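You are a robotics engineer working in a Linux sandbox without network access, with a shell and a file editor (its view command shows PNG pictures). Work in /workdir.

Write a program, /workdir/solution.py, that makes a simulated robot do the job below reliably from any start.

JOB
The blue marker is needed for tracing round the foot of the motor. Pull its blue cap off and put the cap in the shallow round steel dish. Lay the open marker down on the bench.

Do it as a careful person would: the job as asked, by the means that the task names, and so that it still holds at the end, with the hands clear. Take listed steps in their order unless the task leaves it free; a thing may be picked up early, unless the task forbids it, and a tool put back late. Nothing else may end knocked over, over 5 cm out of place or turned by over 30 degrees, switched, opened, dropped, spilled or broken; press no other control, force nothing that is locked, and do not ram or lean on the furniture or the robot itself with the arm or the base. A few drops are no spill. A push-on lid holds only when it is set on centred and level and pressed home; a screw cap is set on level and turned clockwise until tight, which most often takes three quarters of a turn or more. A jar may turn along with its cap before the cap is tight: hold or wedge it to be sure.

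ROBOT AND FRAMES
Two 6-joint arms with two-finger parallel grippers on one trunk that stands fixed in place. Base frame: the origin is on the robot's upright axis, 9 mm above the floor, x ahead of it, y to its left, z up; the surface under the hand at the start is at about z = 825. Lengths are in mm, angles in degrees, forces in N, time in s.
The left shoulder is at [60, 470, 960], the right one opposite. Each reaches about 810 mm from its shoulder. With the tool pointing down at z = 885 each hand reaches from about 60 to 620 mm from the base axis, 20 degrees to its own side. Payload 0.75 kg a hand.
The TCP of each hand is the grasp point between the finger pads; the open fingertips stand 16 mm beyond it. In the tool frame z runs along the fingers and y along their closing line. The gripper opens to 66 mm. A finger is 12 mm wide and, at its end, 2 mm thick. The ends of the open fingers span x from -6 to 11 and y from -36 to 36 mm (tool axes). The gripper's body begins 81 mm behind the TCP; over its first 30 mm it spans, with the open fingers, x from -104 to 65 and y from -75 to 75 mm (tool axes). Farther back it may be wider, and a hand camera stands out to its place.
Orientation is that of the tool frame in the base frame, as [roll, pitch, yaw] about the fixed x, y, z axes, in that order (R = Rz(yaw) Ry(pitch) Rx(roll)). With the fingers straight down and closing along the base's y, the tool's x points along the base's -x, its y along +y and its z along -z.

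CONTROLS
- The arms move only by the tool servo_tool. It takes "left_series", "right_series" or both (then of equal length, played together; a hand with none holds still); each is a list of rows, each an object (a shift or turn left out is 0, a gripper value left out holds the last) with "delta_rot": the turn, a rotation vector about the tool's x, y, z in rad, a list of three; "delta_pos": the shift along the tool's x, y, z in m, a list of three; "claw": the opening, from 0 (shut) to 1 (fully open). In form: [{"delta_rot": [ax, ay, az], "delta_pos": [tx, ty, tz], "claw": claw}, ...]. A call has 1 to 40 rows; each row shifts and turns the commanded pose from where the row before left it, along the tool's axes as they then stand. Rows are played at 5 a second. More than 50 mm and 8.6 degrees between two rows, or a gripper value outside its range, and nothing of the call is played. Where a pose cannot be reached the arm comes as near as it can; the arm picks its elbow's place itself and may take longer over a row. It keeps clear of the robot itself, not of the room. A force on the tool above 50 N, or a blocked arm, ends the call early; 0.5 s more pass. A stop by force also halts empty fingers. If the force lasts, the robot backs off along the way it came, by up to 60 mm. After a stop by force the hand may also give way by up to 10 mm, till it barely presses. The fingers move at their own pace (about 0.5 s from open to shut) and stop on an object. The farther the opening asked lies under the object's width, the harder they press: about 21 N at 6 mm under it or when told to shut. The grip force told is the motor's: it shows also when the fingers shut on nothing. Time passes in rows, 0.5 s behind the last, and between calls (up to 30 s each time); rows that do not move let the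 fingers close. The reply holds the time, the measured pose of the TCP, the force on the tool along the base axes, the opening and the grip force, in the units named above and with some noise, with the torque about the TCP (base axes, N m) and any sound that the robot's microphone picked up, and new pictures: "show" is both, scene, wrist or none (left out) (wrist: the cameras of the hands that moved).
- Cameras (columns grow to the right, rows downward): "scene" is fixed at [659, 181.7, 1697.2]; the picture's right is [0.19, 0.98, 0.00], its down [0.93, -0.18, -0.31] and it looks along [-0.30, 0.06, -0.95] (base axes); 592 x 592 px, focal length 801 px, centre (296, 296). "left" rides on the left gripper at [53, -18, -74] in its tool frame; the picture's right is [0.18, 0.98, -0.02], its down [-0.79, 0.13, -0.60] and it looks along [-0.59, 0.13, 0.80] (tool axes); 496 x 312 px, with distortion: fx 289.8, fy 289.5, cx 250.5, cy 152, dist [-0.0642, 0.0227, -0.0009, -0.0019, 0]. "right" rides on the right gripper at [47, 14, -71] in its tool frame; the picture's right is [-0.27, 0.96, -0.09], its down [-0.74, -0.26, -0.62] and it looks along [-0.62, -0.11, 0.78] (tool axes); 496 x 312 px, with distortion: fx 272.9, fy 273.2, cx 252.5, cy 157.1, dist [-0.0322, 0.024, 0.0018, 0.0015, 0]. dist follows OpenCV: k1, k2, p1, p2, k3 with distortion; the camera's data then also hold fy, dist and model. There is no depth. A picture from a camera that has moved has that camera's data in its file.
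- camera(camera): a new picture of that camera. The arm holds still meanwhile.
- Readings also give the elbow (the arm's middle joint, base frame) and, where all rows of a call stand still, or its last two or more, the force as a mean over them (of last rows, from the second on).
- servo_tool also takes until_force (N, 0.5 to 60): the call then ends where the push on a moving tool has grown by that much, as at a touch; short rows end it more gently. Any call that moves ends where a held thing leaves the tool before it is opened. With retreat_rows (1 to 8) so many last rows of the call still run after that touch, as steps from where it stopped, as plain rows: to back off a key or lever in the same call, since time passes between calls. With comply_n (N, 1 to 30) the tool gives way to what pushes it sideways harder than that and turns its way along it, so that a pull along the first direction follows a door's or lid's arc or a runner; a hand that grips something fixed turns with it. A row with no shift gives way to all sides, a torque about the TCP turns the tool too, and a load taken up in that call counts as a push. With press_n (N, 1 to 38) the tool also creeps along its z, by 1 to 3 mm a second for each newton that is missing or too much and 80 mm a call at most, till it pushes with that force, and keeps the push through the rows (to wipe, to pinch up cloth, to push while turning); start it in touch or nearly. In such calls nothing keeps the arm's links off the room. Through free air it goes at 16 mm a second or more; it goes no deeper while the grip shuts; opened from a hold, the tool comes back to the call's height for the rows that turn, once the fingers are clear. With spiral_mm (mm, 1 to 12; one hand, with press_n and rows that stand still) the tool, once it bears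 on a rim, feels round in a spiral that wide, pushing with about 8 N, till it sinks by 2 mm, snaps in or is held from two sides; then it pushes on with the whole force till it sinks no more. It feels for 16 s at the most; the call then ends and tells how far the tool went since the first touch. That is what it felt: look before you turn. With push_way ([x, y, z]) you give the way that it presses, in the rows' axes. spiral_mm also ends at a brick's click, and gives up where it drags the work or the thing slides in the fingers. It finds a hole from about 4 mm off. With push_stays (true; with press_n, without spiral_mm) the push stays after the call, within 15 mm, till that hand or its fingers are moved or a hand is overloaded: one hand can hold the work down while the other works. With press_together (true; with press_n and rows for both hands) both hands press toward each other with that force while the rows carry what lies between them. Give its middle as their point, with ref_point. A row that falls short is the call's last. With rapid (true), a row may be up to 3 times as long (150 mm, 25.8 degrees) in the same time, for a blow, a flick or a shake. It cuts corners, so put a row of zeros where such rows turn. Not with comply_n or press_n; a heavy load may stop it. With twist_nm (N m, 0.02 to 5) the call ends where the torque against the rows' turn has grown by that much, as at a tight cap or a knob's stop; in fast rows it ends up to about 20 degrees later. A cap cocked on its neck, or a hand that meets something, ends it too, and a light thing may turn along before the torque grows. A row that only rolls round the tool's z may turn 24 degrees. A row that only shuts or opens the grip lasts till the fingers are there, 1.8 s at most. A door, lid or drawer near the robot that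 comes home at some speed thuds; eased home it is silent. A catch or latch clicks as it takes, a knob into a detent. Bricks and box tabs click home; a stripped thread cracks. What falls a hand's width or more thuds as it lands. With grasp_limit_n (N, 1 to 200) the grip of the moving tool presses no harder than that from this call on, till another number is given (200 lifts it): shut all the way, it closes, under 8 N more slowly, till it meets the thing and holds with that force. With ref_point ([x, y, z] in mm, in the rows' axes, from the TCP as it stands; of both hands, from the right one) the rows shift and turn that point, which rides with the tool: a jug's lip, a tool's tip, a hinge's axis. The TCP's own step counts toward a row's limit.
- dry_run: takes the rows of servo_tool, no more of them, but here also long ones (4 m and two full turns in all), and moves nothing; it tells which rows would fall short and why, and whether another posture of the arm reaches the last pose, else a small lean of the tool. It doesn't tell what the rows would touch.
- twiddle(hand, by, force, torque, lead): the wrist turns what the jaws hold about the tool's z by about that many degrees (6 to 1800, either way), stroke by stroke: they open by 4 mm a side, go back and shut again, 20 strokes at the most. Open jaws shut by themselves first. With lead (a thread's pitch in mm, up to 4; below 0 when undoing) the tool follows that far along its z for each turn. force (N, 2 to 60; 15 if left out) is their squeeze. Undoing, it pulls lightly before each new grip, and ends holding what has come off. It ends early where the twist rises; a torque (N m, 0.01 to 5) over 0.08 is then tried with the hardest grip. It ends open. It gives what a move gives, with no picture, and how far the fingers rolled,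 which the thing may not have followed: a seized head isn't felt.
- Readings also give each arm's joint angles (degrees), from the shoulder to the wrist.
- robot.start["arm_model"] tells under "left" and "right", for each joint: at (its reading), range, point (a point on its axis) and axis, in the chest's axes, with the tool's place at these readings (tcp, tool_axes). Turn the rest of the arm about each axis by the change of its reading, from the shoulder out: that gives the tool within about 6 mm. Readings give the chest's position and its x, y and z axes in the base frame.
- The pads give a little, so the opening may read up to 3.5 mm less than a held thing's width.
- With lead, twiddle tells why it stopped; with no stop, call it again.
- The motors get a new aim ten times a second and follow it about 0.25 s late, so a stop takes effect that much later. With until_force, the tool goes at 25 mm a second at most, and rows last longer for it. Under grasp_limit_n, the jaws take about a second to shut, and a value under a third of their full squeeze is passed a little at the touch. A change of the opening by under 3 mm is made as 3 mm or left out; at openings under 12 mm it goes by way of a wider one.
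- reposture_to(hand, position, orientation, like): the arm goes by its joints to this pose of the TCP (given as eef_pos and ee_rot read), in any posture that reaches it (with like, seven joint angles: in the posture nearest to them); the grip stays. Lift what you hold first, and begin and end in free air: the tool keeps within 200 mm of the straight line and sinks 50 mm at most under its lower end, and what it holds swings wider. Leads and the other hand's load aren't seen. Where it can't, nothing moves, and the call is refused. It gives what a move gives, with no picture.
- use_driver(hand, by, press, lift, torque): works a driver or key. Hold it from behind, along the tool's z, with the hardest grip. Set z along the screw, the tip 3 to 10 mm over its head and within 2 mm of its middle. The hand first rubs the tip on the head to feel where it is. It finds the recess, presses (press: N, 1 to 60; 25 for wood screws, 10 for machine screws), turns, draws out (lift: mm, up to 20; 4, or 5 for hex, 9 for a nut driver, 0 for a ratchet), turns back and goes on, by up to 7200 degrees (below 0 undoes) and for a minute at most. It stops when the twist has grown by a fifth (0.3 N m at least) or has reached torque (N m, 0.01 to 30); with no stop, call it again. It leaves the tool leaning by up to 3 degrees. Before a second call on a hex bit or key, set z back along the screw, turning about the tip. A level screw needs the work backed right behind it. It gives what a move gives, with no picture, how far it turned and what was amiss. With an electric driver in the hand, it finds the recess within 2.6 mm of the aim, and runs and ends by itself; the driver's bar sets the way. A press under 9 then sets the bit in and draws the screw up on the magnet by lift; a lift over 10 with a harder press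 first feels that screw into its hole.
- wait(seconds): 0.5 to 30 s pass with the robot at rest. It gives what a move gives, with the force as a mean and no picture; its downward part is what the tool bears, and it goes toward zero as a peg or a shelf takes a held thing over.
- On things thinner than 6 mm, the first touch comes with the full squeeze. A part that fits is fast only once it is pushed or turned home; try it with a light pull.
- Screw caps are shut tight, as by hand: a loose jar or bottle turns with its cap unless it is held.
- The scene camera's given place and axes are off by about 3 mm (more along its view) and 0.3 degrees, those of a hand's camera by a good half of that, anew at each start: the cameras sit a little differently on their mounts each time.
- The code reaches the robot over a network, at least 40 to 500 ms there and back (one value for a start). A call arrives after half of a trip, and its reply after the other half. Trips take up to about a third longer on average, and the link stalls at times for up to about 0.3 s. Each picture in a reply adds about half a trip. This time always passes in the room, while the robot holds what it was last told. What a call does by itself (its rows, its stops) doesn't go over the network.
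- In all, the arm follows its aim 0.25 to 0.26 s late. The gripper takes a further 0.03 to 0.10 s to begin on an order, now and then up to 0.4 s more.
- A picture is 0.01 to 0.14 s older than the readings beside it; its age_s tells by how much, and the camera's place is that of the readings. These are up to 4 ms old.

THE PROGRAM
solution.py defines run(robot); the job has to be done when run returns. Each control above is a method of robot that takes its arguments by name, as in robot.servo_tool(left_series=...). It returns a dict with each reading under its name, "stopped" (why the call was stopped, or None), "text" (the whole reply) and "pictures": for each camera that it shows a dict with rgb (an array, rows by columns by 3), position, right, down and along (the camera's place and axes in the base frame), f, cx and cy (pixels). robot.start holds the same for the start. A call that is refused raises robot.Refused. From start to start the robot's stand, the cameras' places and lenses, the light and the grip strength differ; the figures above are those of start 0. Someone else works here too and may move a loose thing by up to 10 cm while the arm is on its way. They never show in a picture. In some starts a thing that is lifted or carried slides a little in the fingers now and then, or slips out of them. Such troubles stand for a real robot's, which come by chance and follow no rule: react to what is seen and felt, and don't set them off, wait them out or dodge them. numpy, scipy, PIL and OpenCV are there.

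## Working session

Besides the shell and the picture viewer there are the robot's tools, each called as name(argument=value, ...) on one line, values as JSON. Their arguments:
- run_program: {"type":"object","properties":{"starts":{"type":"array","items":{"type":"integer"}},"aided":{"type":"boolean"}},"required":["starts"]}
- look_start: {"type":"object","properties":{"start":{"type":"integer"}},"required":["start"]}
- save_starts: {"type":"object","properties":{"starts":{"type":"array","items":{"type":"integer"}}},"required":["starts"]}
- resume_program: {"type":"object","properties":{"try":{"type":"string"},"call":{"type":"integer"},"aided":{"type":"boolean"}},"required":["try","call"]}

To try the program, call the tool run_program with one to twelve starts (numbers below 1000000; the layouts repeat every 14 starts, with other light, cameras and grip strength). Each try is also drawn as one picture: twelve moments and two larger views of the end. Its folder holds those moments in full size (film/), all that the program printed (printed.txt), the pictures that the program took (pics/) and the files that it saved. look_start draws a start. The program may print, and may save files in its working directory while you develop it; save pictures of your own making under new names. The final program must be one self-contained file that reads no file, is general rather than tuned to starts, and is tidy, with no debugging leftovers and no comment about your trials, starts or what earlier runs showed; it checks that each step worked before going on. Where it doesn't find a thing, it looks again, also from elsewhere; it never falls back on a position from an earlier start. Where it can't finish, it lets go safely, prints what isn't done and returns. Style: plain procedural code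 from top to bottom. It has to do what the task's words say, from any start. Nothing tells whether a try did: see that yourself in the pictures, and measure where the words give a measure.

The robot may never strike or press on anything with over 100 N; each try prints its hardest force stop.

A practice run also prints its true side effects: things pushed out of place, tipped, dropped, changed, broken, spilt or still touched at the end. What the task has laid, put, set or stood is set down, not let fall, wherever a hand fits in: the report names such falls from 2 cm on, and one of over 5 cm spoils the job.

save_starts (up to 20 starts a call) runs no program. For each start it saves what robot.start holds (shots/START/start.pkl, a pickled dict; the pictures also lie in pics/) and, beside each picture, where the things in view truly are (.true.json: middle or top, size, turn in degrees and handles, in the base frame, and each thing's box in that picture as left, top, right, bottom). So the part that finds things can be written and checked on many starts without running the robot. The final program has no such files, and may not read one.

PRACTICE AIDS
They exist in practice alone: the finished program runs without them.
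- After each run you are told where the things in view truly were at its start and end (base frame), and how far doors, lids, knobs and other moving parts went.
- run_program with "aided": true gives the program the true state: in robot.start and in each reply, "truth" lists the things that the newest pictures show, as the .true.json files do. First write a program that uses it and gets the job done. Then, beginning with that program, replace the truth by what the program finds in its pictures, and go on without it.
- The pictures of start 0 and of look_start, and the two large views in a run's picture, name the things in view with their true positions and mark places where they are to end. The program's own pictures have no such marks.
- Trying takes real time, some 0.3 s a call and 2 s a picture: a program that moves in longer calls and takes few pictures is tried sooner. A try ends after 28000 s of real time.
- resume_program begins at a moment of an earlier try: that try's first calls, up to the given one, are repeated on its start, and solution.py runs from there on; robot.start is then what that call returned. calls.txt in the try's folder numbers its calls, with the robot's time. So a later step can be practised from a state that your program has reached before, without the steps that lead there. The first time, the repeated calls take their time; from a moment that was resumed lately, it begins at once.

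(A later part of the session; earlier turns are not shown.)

View /workdir/view/ends032.png

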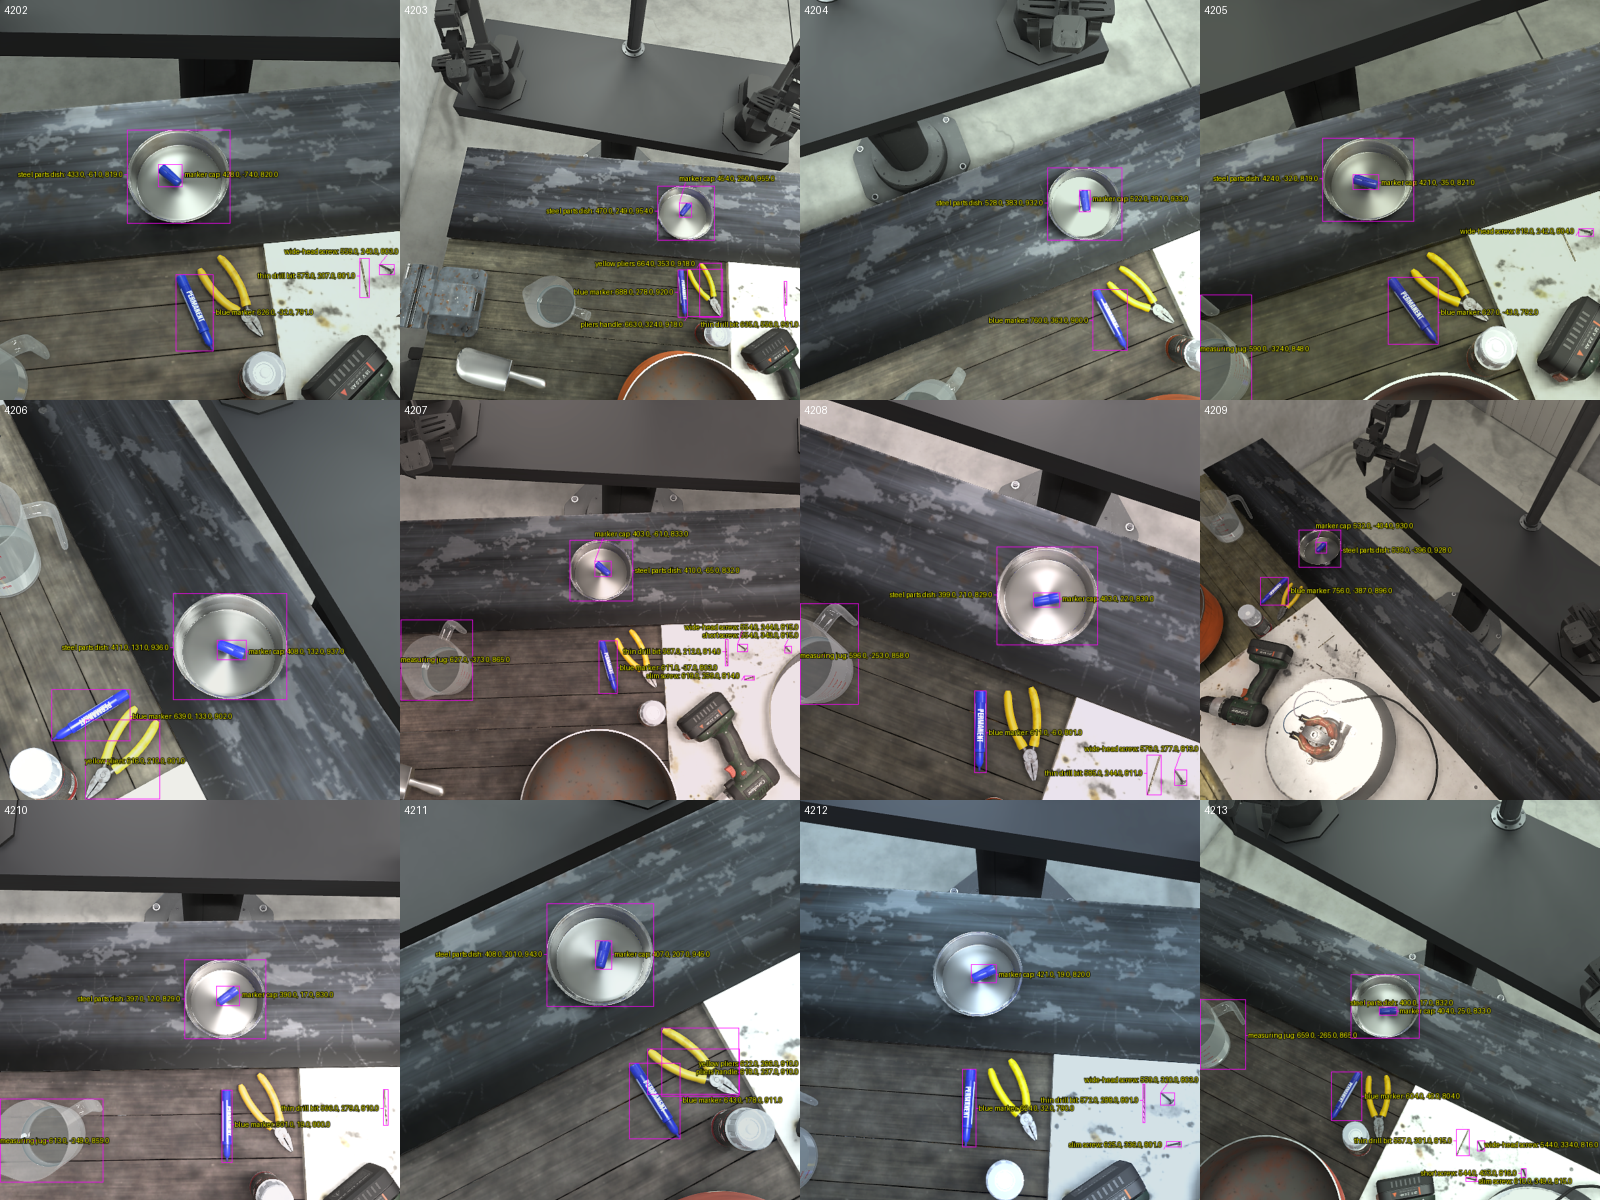

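View /workdir/runs/032_start4208/film.png

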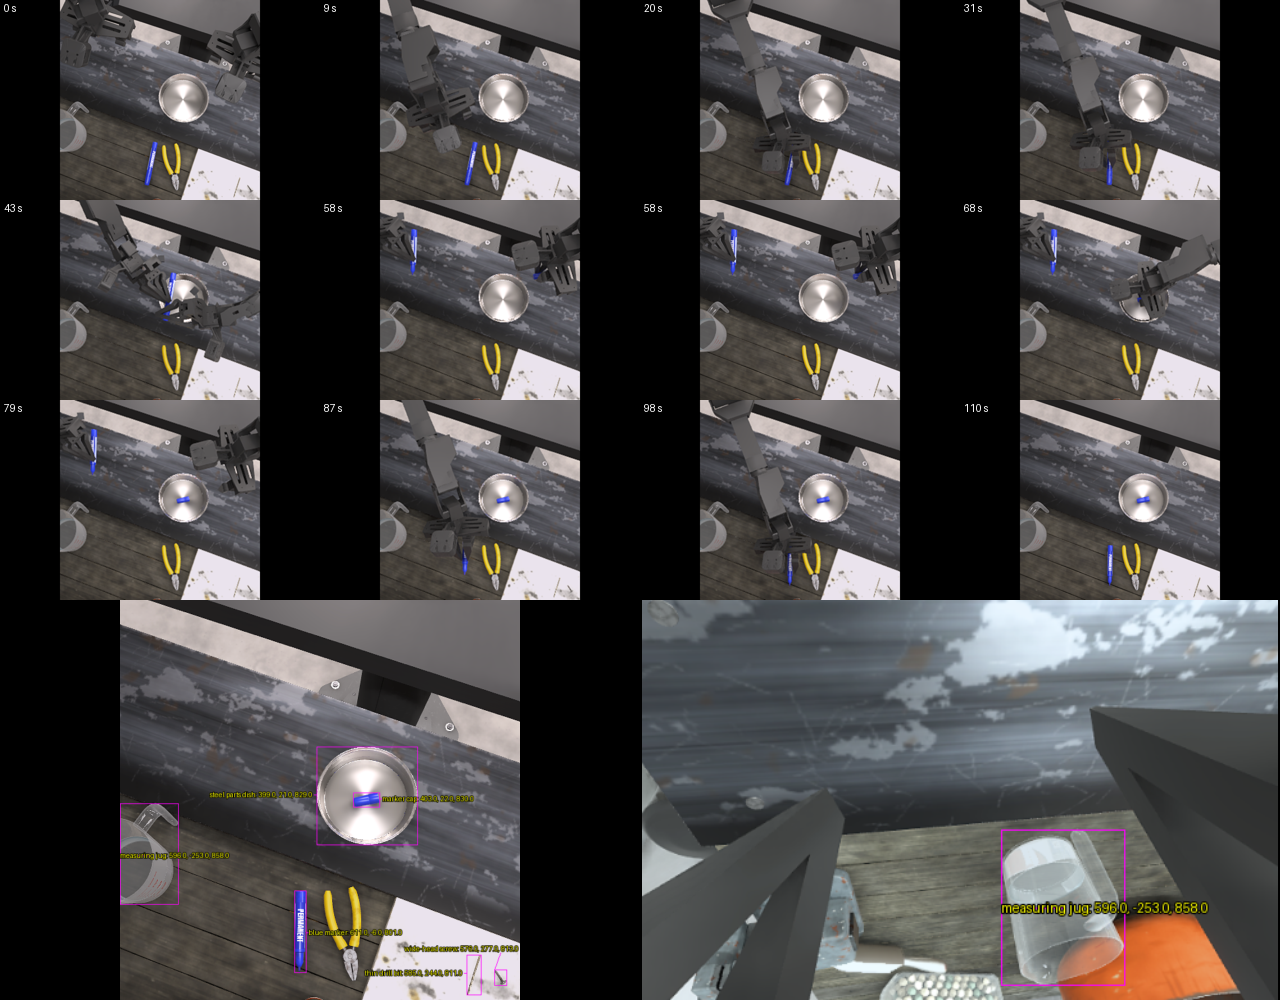

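```bash
cd /workdir; cmp solution.py /tmp/final2.py && echo same; ls runs | tail -3; python3 -c "print([(s,s%14) for s in [70000,70001,123452,250001,333330,417205,505056,612345,707078,818183,909090,987654]])"
```

```text
same
032_start4211
032_start4212
032_start4213
[(70000, 0), (70001, 1), (123452, 0), (250001, 3), (333330, 4), (417205, 5), (505056, 6), (612345, 13), (707078, 8), (818183, 9), (909090, 0), (987654, 10)]
```

run_program(starts=[70000,70001,123452,250001,333330,417205,505056,612345,707078,818183,909090,987654])

```text
start 70000: the program ran to its end; ended at 142 s after 85 calls; force stops 0; side effects: none; picture: runs/033_start70000/film.png
truly, at the start (base frame, mm): blue marker middle [593.0, 347.0, 815.0], turned 96.0 degrees; steel parts dish middle [385.0, 389.0, 844.0], turned -99.0 degrees; yellow pliers middle [586.0, 421.0, 814.0], turned -155.0 degrees; pliers handle middle [581.0, 395.0, 814.0], turned to 0.0 degrees (shut 0.0, open 32.0); spray can cap middle [675.0, 407.0, 920.0], turned -174.0 degrees; spray button middle [675.0, 407.0, 925.0], slid to -0.0 (shut 0.0, open 3.0); vice screw bar middle [622.0, -344.0, 852.0], turned to 0.0 degrees (shut 0.0, open 200.0); vice jaw middle [626.0, -272.0, 875.0], slid to -0.0 (shut 0.0, open 78.0); cutting oil can middle [675.0, 407.0, 861.0], turned -174.0 degrees; thin drill bit middle [591.0, 606.0, 826.0], turned 85.0 degrees; marker cap middle [643.0, 352.0, 815.0], turned 96.0 degrees; drill battery middle [722.0, 531.0, 861.0], turned -148.0 degrees; slim screw middle [652.0, 647.0, 827.0], turned -169.0 degrees; drill battery release key middle [761.0, 489.0, 860.0], turned to -0.0 degrees (shut 0.0, open 12.0)
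truly, at the end (base frame, mm): blue marker middle [598.0, 344.0, 815.0], turned 98.0 degrees; marker cap middle [379.0, 397.0, 845.0], turned 78.0 degrees; steel parts dish middle [385.0, 389.0, 844.0], turned -99.0 degrees; yellow pliers middle [586.0, 421.0, 814.0], turned -155.0 degrees; pliers handle middle [581.0, 395.0, 814.0], turned to 0.0 degrees (shut 0.0, open 32.0); vice screw bar middle [622.0, -344.0, 852.0], turned to 0.0 degrees (shut 0.0, open 200.0); vice jaw middle [626.0, -272.0, 875.0], slid to -0.0 (shut 0.0, open 78.0); spray can cap middle [675.0, 407.0, 920.0], turned -174.0 degrees; spray button middle [675.0, 407.0, 925.0], slid to -0.0 (shut 0.0, open 3.0); thin drill bit middle [591.0, 606.0, 826.0], turned 85.0 degrees; cutting oil can middle [675.0, 407.0, 861.0], turned -174.0 degrees
truly, parts that move: pliers handle turns from 0 (shut) to 32 (open) degrees: 0 at the start, 0 to 0 on the way, 0 at the end; spray button slides from 0 (shut) to 3 (open) mm: -0 at the start, -0 to -0 on the way, -0 at the end; vice screw bar turns from 0 (shut) to 200 (open) degrees: 0 at the start, 0 to 0 on the way, 0 at the end; vice jaw slides from 0 (shut) to 78 (open) mm: -0 at the start, -0 to -0 on the way, -0 at the end; drill battery release key turns from 0 (shut) to 12 (open) degrees: -0 at the start, -0 to -0 on the way, -0 at the end; drill trigger slides from 0 (shut) to 8 (open) mm: -0 at the start, -0 to -0 on the way, -0 at the end; drill torque collar turns from 0 (shut) to 300 (open) degrees: 120 at the start, 120 to 120 on the way, 120 at the end; drill chuck turns from 0 (shut) to 1440 (open) degrees: 1172.4 at the start, 1172.4 to 1172.4 on the way, 1172.4 at the end
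Done.

start 70001: the program ran to its end; ended at 143 s after 82 calls; force stops 0; side effects: none; picture: runs/033_start70001/film.png
truly, at the start (base frame, mm): blue marker middle [561.0, 17.0, 800.0], turned 97.0 degrees; thin drill bit middle [552.0, 267.0, 811.0], turned 87.0 degrees; wide-head screw middle [543.0, 300.0, 812.0], turned 139.0 degrees; steel parts dish middle [365.0, 5.0, 829.0], turned -109.0 degrees; slim screw middle [610.0, 307.0, 811.0], turned -167.0 degrees; short screw middle [556.0, 398.0, 812.0], turned -50.0 degrees; yellow pliers middle [552.0, 88.0, 799.0], turned -153.0 degrees; spray can cap middle [638.0, 77.0, 901.0], turned -172.0 degrees; spray button middle [638.0, 77.0, 906.0], slid to -0.0 (shut 0.0, open 3.0); pliers handle middle [548.0, 63.0, 799.0], turned to 0.0 degrees (shut 0.0, open 32.0); grey motor lead middle [669.0, 398.0, 915.0]; drill battery middle [680.0, 197.0, 844.0], turned -146.0 degrees; taped splice middle [611.0, 446.0, 851.0], turned 145.0 degrees; cutting oil can middle [638.0, 77.0, 845.0], turned -172.0 degrees; blue motor lead middle [692.0, 409.0, 918.0]; drill battery release key middle [718.0, 158.0, 844.0], turned to -0.0 degrees (shut 0.0, open 12.0)
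truly, at the end (base frame, mm): blue marker middle [557.0, 10.0, 800.0], turned 92.0 degrees; wide-head screw middle [543.0, 300.0, 812.0], turned 139.0 degrees; measuring jug middle [570.0, -312.0, 864.0], turned 127.0 degrees; thin drill bit middle [552.0, 267.0, 811.0], turned 87.0 degrees; vice jaw middle [608.0, -577.0, 858.0], slid to -0.0 (shut 0.0, open 75.0)
truly, parts that move: spray button slides from 0 (shut) to 3 (open) mm: -0 at the start, -0 to -0 on the way, -0 at the end; pliers handle turns from 0 (shut) to 32 (open) degrees: 0 at the start, 0 to 0 on the way, 0 at the end; drill battery release key turns from 0 (shut) to 12 (open) degrees: -0 at the start, -0 to -0 on the way, -0 at the end; vice jaw slides from 0 (shut) to 75 (open) mm: -0 at the start, -0 to -0 on the way, -0 at the end; drill trigger slides from 0 (shut) to 7 (open) mm: -0 at the start, -0 to -0 on the way, -0 at the end; drill direction switch slides from -4 (shut) to 4 (open) mm: 3.7 at the start, 3.7 to 3.7 on the way, 3.7 at the end; drill torque collar turns from 0 (shut) to 300 (open) degrees: 120 at the start, 120 to 120 on the way, 120 at the end
Done.

start 123452: the program ran to its end; ended at 144 s after 88 calls; force stops 0; side effects: none; picture: runs/033_start123452/film.png
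truly, at the start (base frame, mm): blue marker middle [593.0, 347.0, 815.0], turned 96.0 degrees; steel parts dish middle [385.0, 389.0, 844.0], turned -99.0 degrees; pliers handle middle [581.0, 395.0, 814.0], turned to 0.0 degrees (shut 0.0, open 32.0); yellow pliers middle [586.0, 421.0, 814.0], turned -155.0 degrees; spray can cap middle [675.0, 407.0, 920.0], turned -174.0 degrees; spray button middle [675.0, 407.0, 925.0], slid to -0.0 (shut 0.0, open 3.0); measuring jug middle [665.0, 30.0, 877.0], turned 154.0 degrees; marker cap middle [643.0, 352.0, 815.0], turned 96.0 degrees; cutting oil can middle [675.0, 407.0, 861.0], turned -174.0 degrees
truly, at the end (base frame, mm): blue marker middle [607.0, 347.0, 815.0], turned 97.0 degrees; marker cap middle [384.0, 387.0, 845.0], turned 75.0 degrees; steel parts dish middle [386.0, 389.0, 844.0], turned -99.0 degrees; yellow pliers middle [586.0, 421.0, 814.0], turned -155.0 degrees; pliers handle middle [581.0, 395.0, 814.0], turned to 0.0 degrees (shut 0.0, open 32.0); vice screw bar middle [622.0, -344.0, 852.0], turned to 0.0 degrees (shut 0.0, open 200.0); vice jaw middle [626.0, -272.0, 875.0], slid to -0.0 (shut 0.0, open 78.0); spray can cap middle [675.0, 407.0, 920.0], turned -174.0 degrees; spray button middle [675.0, 407.0, 925.0], slid to -0.0 (shut 0.0, open 3.0); cutting oil can middle [675.0, 407.0, 861.0], turned -174.0 degrees
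truly, parts that move: pliers handle turns from 0 (shut) to 32 (open) degrees: 0 at the start, 0 to 0 on the way, 0 at the end; spray button slides from 0 (shut) to 3 (open) mm: -0 at the start, -0 to -0 on the way, -0 at the end; vice screw bar turns from 0 (shut) to 200 (open) degrees: 0 at the start, 0 to 0 on the way, 0 at the end; vice jaw slides from 0 (shut) to 78 (open) mm: -0 at the start, -0 to -0 on the way, -0 at the end; drill chuck turns from 0 (shut) to 1440 (open) degrees: 1172.4 at the start, 1172.4 to 1172.4 on the way, 1172.4 at the end; drill battery release key turns from 0 (shut) to 12 (open) degrees: -0 at the start, -0 to -0 on the way, -0 at the end; drill direction switch slides from -4 (shut) to 4 (open) mm: 3.9 at the start, 3.9 to 3.9 on the way, 3.9 at the end
Done.

start 250001: the program ran to its end; ended at 149 s after 85 calls; force stops 0; side effects: none; picture: runs/033_start250001/film.png
truly, at the start (base frame, mm): blue marker middle [685.0, 274.0, 919.0], turned 105.0 degrees; steel parts dish middle [470.0, 249.0, 954.0], turned -99.0 degrees; thin drill bit middle [635.0, 556.0, 931.0], turned 95.0 degrees; yellow pliers middle [664.0, 353.0, 918.0], turned -145.0 degrees; wide-head screw middle [620.0, 593.0, 934.0], turned 147.0 degrees; pliers handle middle [663.0, 324.0, 918.0], turned to 0.0 degrees (shut 0.0, open 32.0); slim screw middle [694.0, 611.0, 932.0], turned -159.0 degrees; spray can cap middle [783.0, 351.0, 1035.0], turned 178.0 degrees; marker cap middle [738.0, 288.0, 919.0], turned 105.0 degrees; cutting oil can middle [783.0, 351.0, 971.0], turned 178.0 degrees; drill battery middle [791.0, 498.0, 970.0], turned -138.0 degrees
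truly, at the end (base frame, mm): blue marker middle [681.0, 277.0, 919.0], turned 106.0 degrees; marker cap middle [457.0, 250.0, 955.0], turned 63.0 degrees; steel parts dish middle [471.0, 248.0, 954.0], turned -99.0 degrees; yellow pliers middle [664.0, 353.0, 918.0], turned -145.0 degrees; thin drill bit middle [635.0, 556.0, 931.0], turned 95.0 degrees; wide-head screw middle [620.0, 593.0, 934.0], turned 147.0 degrees; pliers handle middle [663.0, 324.0, 918.0], turned to 0.0 degrees (shut 0.0, open 32.0)
truly, parts that move: pliers handle turns from 0 (shut) to 32 (open) degrees: 0 at the start, 0 to 0 on the way, 0 at the end; spray button slides from 0 (shut) to 3 (open) mm: -0 at the start, -0 to -0 on the way, -0 at the end; drill torque collar turns from 0 (shut) to 300 (open) degrees: 120 at the start, 120 to 120 on the way, 120 at the end; drill battery release key turns from 0 (shut) to 12 (open) degrees: -0 at the start, -0 to -0 on the way, -0 at the end; vice jaw slides from 0 (shut) to 86 (open) mm: 0 at the start, 0 to 0 on the way, 0 at the end
Done.

start 333330: the program ran to its end; ended at 185 s after 90 calls; force stops 0; side effects: none; picture: runs/033_start333330/film.png
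truly, at the start (base frame, mm): blue marker middle [754.0, 368.0, 900.0], turned 102.0 degrees; steel parts dish middle [528.0, 384.0, 932.0], turned -71.0 degrees
truly, at the end (base frame, mm): blue marker middle [763.0, 368.0, 900.0], turned 96.0 degrees; marker cap middle [527.0, 381.0, 933.0], turned 75.0 degrees; steel parts dish middle [528.0, 384.0, 932.0], turned -71.0 degrees
truly, parts that move: pliers handle turns from 0 (shut) to 32 (open) degrees: 0 at the start, 0 to 0 on the way, 0 at the end; spray button slides from 0 (shut) to 3 (open) mm: -0 at the start, -0 to -0 on the way, -0 at the end; drill chuck turns from 0 (shut) to 1440 (open) degrees: 1172.4 at the start, 1172.4 to 1172.4 on the way, 1172.4 at the end; vice jaw slides from 0 (shut) to 84 (open) mm: -0 at the start, -0 to -0 on the way, -0 at the end; vice screw bar turns from 0 (shut) to 200 (open) degrees: 0 at the start, 0 to 0 on the way, 0 at the end
Done.

start 417205: the program ran to its end; ended at 133 s after 82 calls; force stops 0; side effects: none; picture: runs/033_start417205/film.png
truly, at the start (base frame, mm): blue marker middle [624.0, -44.0, 791.0], turned 95.0 degrees; measuring jug middle [590.0, -324.0, 848.0], turned 164.0 degrees; steel parts dish middle [427.0, -36.0, 819.0], turned -107.0 degrees; pliers handle middle [613.0, 3.0, 790.0], turned to 0.0 degrees (shut 0.0, open 32.0); thin drill bit middle [626.0, 208.0, 802.0], turned 84.0 degrees; wide-head screw middle [619.0, 242.0, 804.0], turned 137.0 degrees; marker cap middle [672.0, -40.0, 791.0], turned 95.0 degrees; yellow pliers middle [619.0, 28.0, 790.0], turned -156.0 degrees; spray can cap middle [726.0, 21.0, 893.0], turned -166.0 degrees; spray button middle [726.0, 21.0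, 898.0], slid to -0.0 (shut 0.0, open 3.0); short screw middle [636.0, 340.0, 803.0], turned -53.0 degrees; slim screw middle [686.0, 246.0, 803.0], turned -170.0 degrees; cutting oil can middle [726.0, 21.0, 836.0], turned -166.0 degrees
truly, at the end (base frame, mm): blue marker middle [627.0, -34.0, 791.0], turned 99.0 degrees; measuring jug middle [590.0, -324.0, 848.0], turned 164.0 degrees; wide-head screw middle [619.0, 242.0, 804.0], turned 137.0 degrees; marker cap middle [426.0, -39.0, 821.0], turned 140.0 degrees; steel parts dish middle [427.0, -36.0, 819.0], turned -107.0 degrees
truly, parts that move: pliers handle turns from 0 (shut) to 32 (open) degrees: 0 at the start, 0 to 0 on the way, 0 at the end; spray button slides from 0 (shut) to 3 (open) mm: -0 at the start, -0 to -0 on the way, -0 at the end; drill battery release key turns from 0 (shut) to 12 (open) degrees: -0 at the start, -0 to -0 on the way, -0 at the end
Done.

start 505056: the program ran to its end; ended at 158 s after 84 calls; force stops 0; side effects: none; picture: runs/033_start505056/film.png
truly, at the start (base frame, mm): blue marker middle [635.0, 132.0, 902.0], turned 104.0 degrees; steel parts dish middle [411.0, 131.0, 936.0], turned -84.0 degrees; yellow pliers middle [616.0, 210.0, 901.0], turned -147.0 degrees; pliers handle middle [615.0, 182.0, 901.0], turned to 0.0 degrees (shut 0.0, open 32.0); measuring jug middle [671.0, -168.0, 970.0], turned 170.0 degrees; thin drill bit middle [593.0, 411.0, 914.0], turned 93.0 degrees; wide-head screw middle [579.0, 447.0, 916.0], turned 146.0 degrees; spray can cap middle [714.0, 209.0, 1016.0], turned -166.0 degrees
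truly, at the end (base frame, mm): blue marker middle [639.0, 135.0, 902.0], turned 101.0 degrees; marker cap middle [413.0, 134.0, 937.0], turned 44.0 degrees; steel parts dish middle [411.0, 131.0, 936.0], turned -84.0 degrees; yellow pliers middle [616.0, 210.0, 901.0], turned -147.0 degrees
truly, parts that move: pliers handle turns from 0 (shut) to 32 (open) degrees: 0 at the start, 0 to 0 on the way, 0 at the end; spray button slides from 0 (shut) to 3 (open) mm: -0 at the start, -0 to -0 on the way, -0 at the end; drill chuck turns from 0 (shut) to 1440 (open) degrees: 1172.4 at the start, 1172.4 to 1172.4 on the way, 1172.4 at the end; drill battery release key turns from 0 (shut) to 12 (open) degrees: -0 at the start, -0 to -0 on the way, -0 at the end; drill torque collar turns from 0 (shut) to 300 (open) degrees: 120 at the start, 120 to 120 on the way, 120 at the end
Done.

start 612345: the program ran to its end; ended at 145 s after 82 calls; force stops 0; side effects: none; picture: runs/033_start612345/film.png
truly, at the start (base frame, mm): blue marker middle [600.0, 54.0, 804.0], turned 105.0 degrees; steel parts dish middle [406.0, 20.0, 832.0], turned -80.0 degrees; thin drill bit middle [557.0, 301.0, 815.0], turned 95.0 degrees; wide-head screw middle [544.0, 334.0, 816.0], turned 147.0 degrees; yellow pliers middle [582.0, 123.0, 803.0], turned -145.0 degrees; spray can cap middle [669.0, 124.0, 905.0], turned -164.0 degrees; spray button middle [669.0, 124.0, 911.0], slid to -0.0 (shut 0.0, open 3.0); pliers handle middle [581.0, 97.0, 803.0], turned to 0.0 degrees (shut 0.0, open 32.0); measuring jug middle [659.0, -265.0, 865.0], turned 153.0 degrees; grey motor lead middle [656.0, 448.0, 919.0]; cutting oil can middle [669.0, 124.0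, 849.0], turned -164.0 degrees; drill battery middle [694.0, 249.0, 848.0], turned -138.0 degrees; marker cap middle [647.0, 66.0, 804.0], turned 105.0 degrees; blue motor lead middle [678.0, 462.0, 922.0]
truly, at the end (base frame, mm): blue marker middle [608.0, 50.0, 804.0], turned 99.0 degrees; wide-head screw middle [544.0, 334.0, 816.0], turned 147.0 degrees; thin drill bit middle [557.0, 301.0, 815.0], turned 95.0 degrees; marker cap middle [407.0, 36.0, 833.0], turned 36.0 degrees; measuring jug middle [659.0, -265.0, 865.0], turned 153.0 degrees; steel parts dish middle [406.0, 20.0, 832.0], turned -80.0 degrees
truly, parts that move: spray button slides from 0 (shut) to 3 (open) mm: -0 at the start, -0 to -0 on the way, -0 at the end; pliers handle turns from 0 (shut) to 32 (open) degrees: 0 at the start, 0 to 0 on the way, 0 at the end; drill trigger slides from 0 (shut) to 7 (open) mm: -0 at the start, -0 to -0 on the way, -0 at the end; drill direction switch slides from -4 (shut) to 4 (open) mm: 3.7 at the start, 3.7 to 3.7 on the way, 3.7 at the end; drill torque collar turns from 0 (shut) to 300 (open) degrees: 120 at the start, 120 to 120 on the way, 120 at the end
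Done.

start 707078: the program ran to its end; ended at 104 s after 63 calls; force stops 0; side effects: none; picture: runs/033_start707078/film.png
truly, at the start (base frame, mm): blue marker middle [600.0, -6.0, 801.0], turned 98.0 degrees; steel parts dish middle [399.0, 21.0, 829.0], turned -93.0 degrees; measuring jug middle [596.0, -253.0, 858.0], turned 165.0 degrees; pliers handle middle [586.0, 40.0, 800.0], turned to 0.0 degrees (shut 0.0, open 32.0); yellow pliers middle [590.0, 65.0, 800.0], turned -152.0 degrees; marker cap middle [647.0, 1.0, 801.0], turned 98.0 degrees; spray can cap middle [713.0, 52.0, 902.0], turned 131.0 degrees; spray button middle [713.0, 52.0, 907.0], slid to -0.0 (shut 0.0, open 3.0); cutting oil can middle [713.0, 52.0, 846.0], turned 131.0 degrees; thin drill bit middle [585.0, 244.0, 811.0], turned 88.0 degrees; wide-head screw middle [576.0, 277.0, 813.0], turned 141.0 degrees
truly, at the end (base frame, mm): blue marker middle [610.0, 11.0, 801.0], turned 106.0 degrees; short screw middle [586.0, 375.0, 813.0], turned -49.0 degrees; wide-head screw middle [576.0, 277.0, 813.0], turned 141.0 degrees; measuring jug middle [596.0, -253.0, 858.0], turned 165.0 degrees; thin drill bit middle [585.0, 244.0, 811.0], turned 88.0 degrees; slim screw middle [642.0, 285.0, 812.0], turned -166.0 degrees; steel parts dish middle [399.0, 21.0, 829.0], turned -93.0 degrees; marker cap middle [404.0, 19.0, 830.0], turned -150.0 degrees
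truly, parts that move: pliers handle turns from 0 (shut) to 32 (open) degrees: 0 at the start, 0 to 0 on the way, 0 at the end; spray button slides from 0 (shut) to 3 (open) mm: -0 at the start, -0 to -0 on the way, -0 at the end; drill battery release key turns from 0 (shut) to 12 (open) degrees: -0 at the start, -0 to -0 on the way, -0 at the end; drill trigger slides from 0 (shut) to 7 (open) mm: -0 at the start, -0 to -0 on the way, -0 at the end
Done.

start 818183: the program ran to its end; ended at 166 s after 84 calls; force stops 0; side effects: none; picture: runs/033_start818183/film.png
truly, at the start (base frame, mm): blue marker middle [752.0, -392.0, 896.0], turned 100.0 degrees; steel parts dish middle [539.0, -397.0, 928.0], turned -101.0 degrees; motor cord middle [737.0, 412.0, 915.0]
truly, at the end (base frame, mm): blue marker middle [761.0, -386.0, 896.0], turned 102.0 degrees; marker cap middle [537.0, -395.0, 930.0], turned 105.0 degrees; steel parts dish middle [539.0, -397.0, 928.0], turned -101.0 degrees
truly, parts that move: pliers handle turns from 0 (shut) to 32 (open) degrees: 0 at the start, 0 to 0 on the way, 0 at the end; spray button slides from 0 (shut) to 3 (open) mm: -0 at the start, -0 to -0 on the way, -0 at the end; drill trigger slides from 0 (shut) to 8 (open) mm: -0 at the start, -0 to -0 on the way, -0 at the end; drill torque collar turns from 0 (shut) to 300 (open) degrees: 120 at the start, 120 to 120 on the way, 120 at the end; drill chuck turns from 0 (shut) to 1440 (open) degrees: 1172.4 at the start, 1172.4 to 1172.4 on the way, 1172.4 at the end; motor fan turns from 0 (shut) to 360 (open) degrees: 0 at the start, 0 to 0 on the way, 0 at the end; black turntable top turns from 0 (shut) to 360 (open) degrees: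 -0 at the start, -0 to -0 on the way, -0 at the end; drill direction switch slides from -4 (shut) to 4 (open) mm: 4.2 at the start, 4.2 to 4.2 on the way, 4.2 at the end
Done.

start 909090: the program ran to its end; ended at 166 s after 87 calls; force stops 0; side effects: none; picture: runs/033_start909090/film.png
truly, at the start (base frame, mm): blue marker middle [594.0, 347.0, 815.0], turned 96.0 degrees; steel parts dish middle [385.0, 389.0, 844.0], turned -99.0 degrees; yellow pliers middle [587.0, 421.0, 814.0], turned -155.0 degrees; pliers handle middle [581.0, 394.0, 814.0], turned to 0.0 degrees (shut 0.0, open 32.0); spray can cap middle [675.0, 407.0, 920.0], turned -174.0 degrees; spray button middle [675.0, 407.0, 925.0], slid to -0.0 (shut 0.0, open 3.0); measuring jug middle [665.0, 30.0, 877.0], turned 154.0 degrees; thin drill bit middle [591.0, 606.0, 826.0], turned 85.0 degrees; wide-head screw middle [583.0, 641.0, 828.0], turned 138.0 degrees; cutting oil can middle [675.0, 407.0, 861.0], turned -174.0 degrees; marker cap middle [643.0, 351.0, 815.0], turned 96.0 degrees
truly, at the end (base frame, mm): blue marker middle [593.0, 356.0, 815.0], turned 97.0 degrees; marker cap middle [387.0, 390.0, 845.0], turned 75.0 degrees; steel parts dish middle [385.0, 389.0, 844.0], turned -99.0 degrees; yellow pliers middle [587.0, 421.0, 814.0], turned -155.0 degrees; pliers handle middle [581.0, 394.0, 814.0], turned to 0.0 degrees (shut 0.0, open 32.0); vice screw bar middle [622.0, -344.0, 852.0], turned to 0.0 degrees (shut 0.0, open 200.0); vice jaw middle [626.0, -272.0, 875.0], slid to -0.0 (shut 0.0, open 78.0); spray can cap middle [675.0, 407.0, 920.0], turned -174.0 degrees; spray button middle [675.0, 407.0, 925.0], slid to -0.0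 (shut 0.0, open 3.0); thin drill bit middle [591.0, 606.0, 826.0], turned 85.0 degrees; cutting oil can middle [675.0, 407.0, 861.0], turned -174.0 degrees; wide-head screw middle [583.0, 641.0, 828.0], turned 138.0 degrees
truly, parts that move: pliers handle turns from 0 (shut) to 32 (open) degrees: 0 at the start, 0 to 0 on the way, 0 at the end; spray button slides from 0 (shut) to 3 (open) mm: -0 at the start, -0 to -0 on the way, -0 at the end; vice jaw slides from 0 (shut) to 78 (open) mm: -0 at the start, -0 to -0 on the way, -0 at the end; drill battery release key turns from 0 (shut) to 12 (open) degrees: -0 at the start, -0 to -0 on the way, -0 at the end; drill trigger slides from 0 (shut) to 8 (open) mm: -0 at the start, -0 to -0 on the way, -0 at the end; vice screw bar turns from 0 (shut) to 200 (open) degrees: 0 at the start, 0 to 0 on the way, 0 at the end
Done.

start 987654: the program ran to its end; ended at 135 s after 81 calls; force stops 0; side effects: none; picture: runs/033_start987654/film.png
truly, at the start (base frame, mm): blue marker middle [593.0, 26.0, 799.0], turned 101.0 degrees; steel parts dish middle [397.0, 12.0, 829.0], turned -74.0 degrees; yellow pliers middle [579.0, 97.0, 798.0], turned -149.0 degrees; pliers handle middle [576.0, 71.0, 799.0], turned to 0.0 degrees (shut 0.0, open 32.0); thin drill bit middle [566.0, 279.0, 810.0], turned 91.0 degrees; wide-head screw middle [555.0, 312.0, 812.0], turned 143.0 degrees; spray can cap middle [697.0, 82.0, 902.0], turned -161.0 degrees; spray button middle [697.0, 82.0, 908.0], slid to -0.0 (shut 0.0, open 3.0); marker cap middle [640.0, 35.0, 799.0], turned 101.0 degrees; slim screw middle [622.0, 324.0, 811.0], turned -163.0 degrees; cutting oil can middle [697.0, 82.0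, 845.0], turned -161.0 degrees; drill battery middle [701.0, 217.0, 844.0], turned -142.0 degrees; measuring jug middle [613.0, -249.0, 859.0], turned 124.0 degrees; taped splice middle [614.0, 464.0, 851.0], turned 149.0 degrees; cordless drill middle [786.0, 281.0, 839.0], turned -142.0 degrees
truly, at the end (base frame, mm): blue marker middle [598.0, 24.0, 800.0], turned 92.0 degrees; wide-head screw middle [555.0, 312.0, 812.0], turned 143.0 degrees; thin drill bit middle [566.0, 279.0, 810.0], turned 91.0 degrees; measuring jug middle [613.0, -249.0, 859.0], turned 124.0 degrees; marker cap middle [387.0, 15.0, 830.0], turned 37.0 degrees; steel parts dish middle [397.0, 12.0, 829.0], turned -74.0 degrees
truly, parts that move: pliers handle turns from 0 (shut) to 32 (open) degrees: 0 at the start, 0 to 0 on the way, 0 at the end; spray button slides from 0 (shut) to 3 (open) mm: -0 at the start, -0 to -0 on the way, -0 at the end; drill trigger slides from 0 (shut) to 8 (open) mm: -0 at the start, -0 to -0 on the way, -0 at the end; drill chuck turns from 0 (shut) to 1440 (open) degrees: 1172.4 at the start, 1172.4 to 1172.4 on the way, 1172.4 at the end; drill battery release key turns from 0 (shut) to 12 (open) degrees: -0 at the start, -0 to -0 on the way, -0 at the end; drill torque collar turns from 0 (shut) to 300 (open) degrees: 120 at the start, 120 to 120 on the way, 120 at the end
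Done.
```

```bash
cd /workdir; python3 - <<'E'
from PIL import Image, ImageDraw
import glob
ds=sorted(glob.glob('runs/033_*'))
W=400
im=Image.new('RGB',(4*W,3*W))
for i,d in enumerate(ds):
    f=Image.open(d+'/film.png').convert('RGB').crop((120,600,520,1000))
    ImageDraw.Draw(f).text((4,4),d.split('start')[1],fill=(255,255,255))
    im.paste(f,(i%4*W,i//4*W))
im.save('view/ends033.png')
E
cat runs/033_*/printed.txt | sort | uniq -c; for d in runs/033_*; do cmp $d/solution.py solution.py; done; ls runs/033_start70001/pics runs/033_start70001/film | grep png; grep -nc "dbg\|truth\|open(\|imwrite\|pickle" solution.py
```

```text
     12 Done.
00_0s.png
01_9s.png
02_28s.png
03_39s.png
04_51s.png
05_70s.png
06_75s.png
07_92s.png
08_99s.png
09_109s.png
10_133s.png
11_143s.png
000_left.png
000_right.png
000_scene.png
002_scene.png
004_left.png
007_left.png
011_left.png
013_left.png
019_left.png
029_right.png
031_right.png
033_right.png
040_left.png
042_left.png
045_left.png
052_left.png
053_scene.png
056_scene.png
070_left.png
071_scene.png
072_left.png
075_left.png
077_left.png
080_left.png
101_left.png
0
```

View /workdir/view/ends033.png

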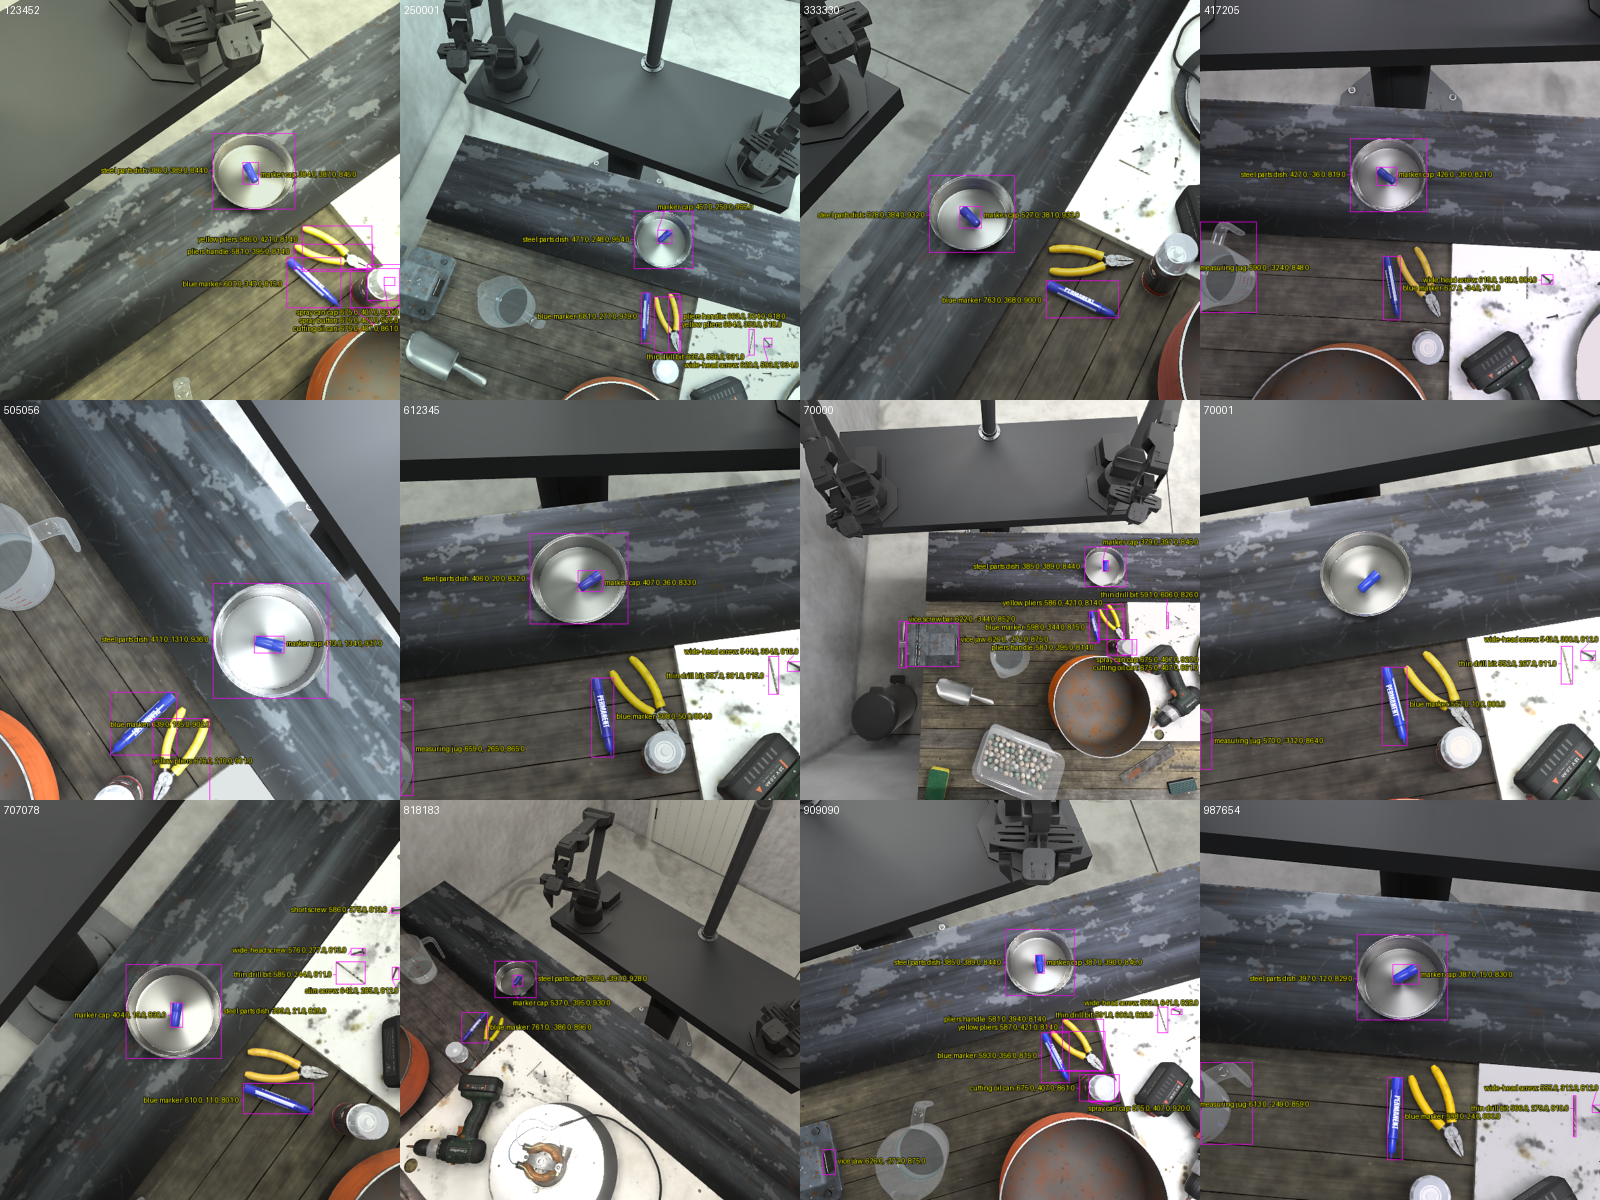

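View /workdir/runs/033_start70001/film.png

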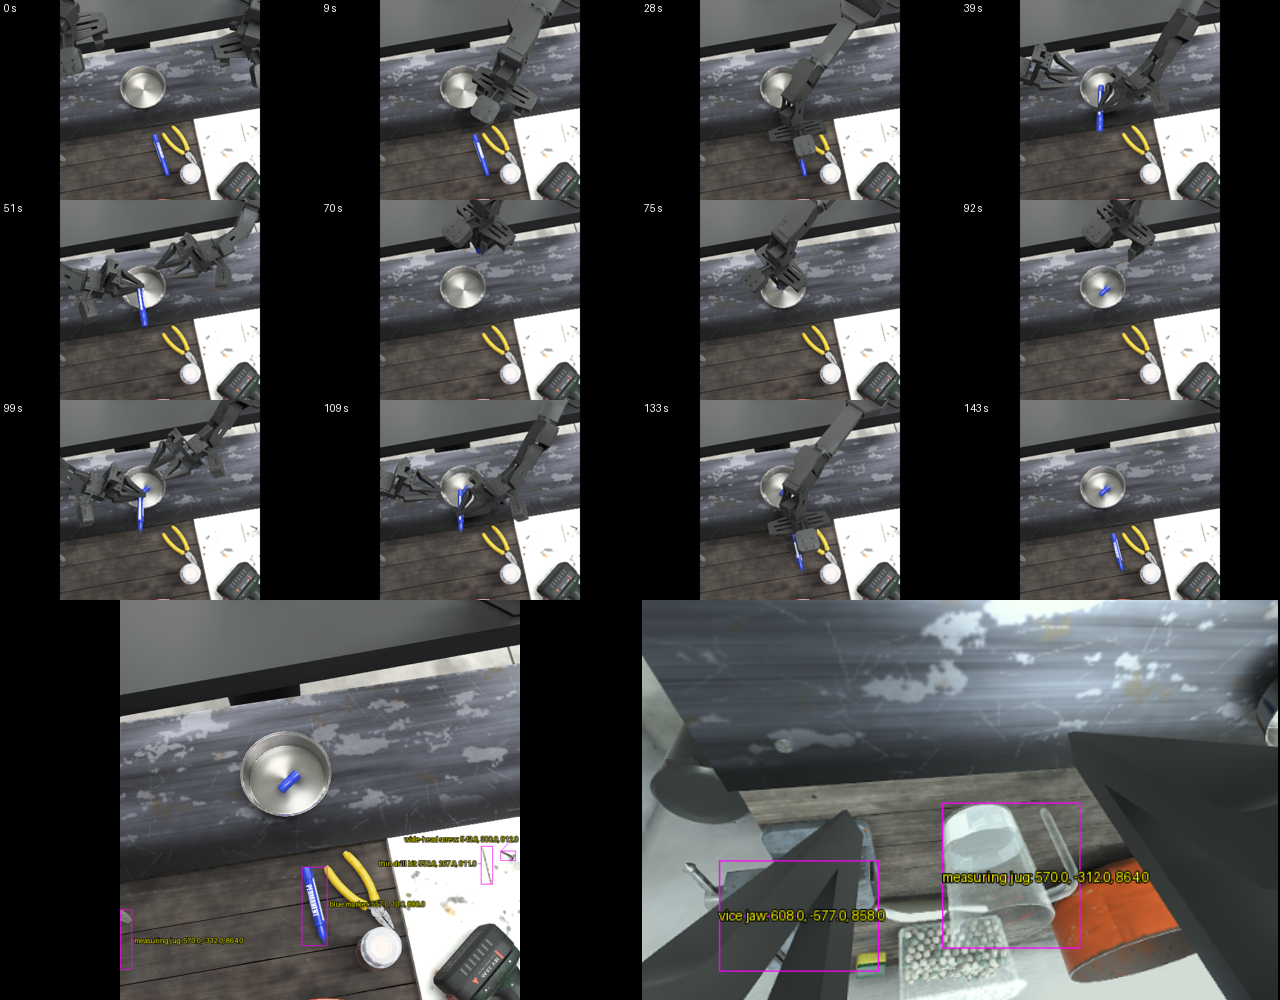

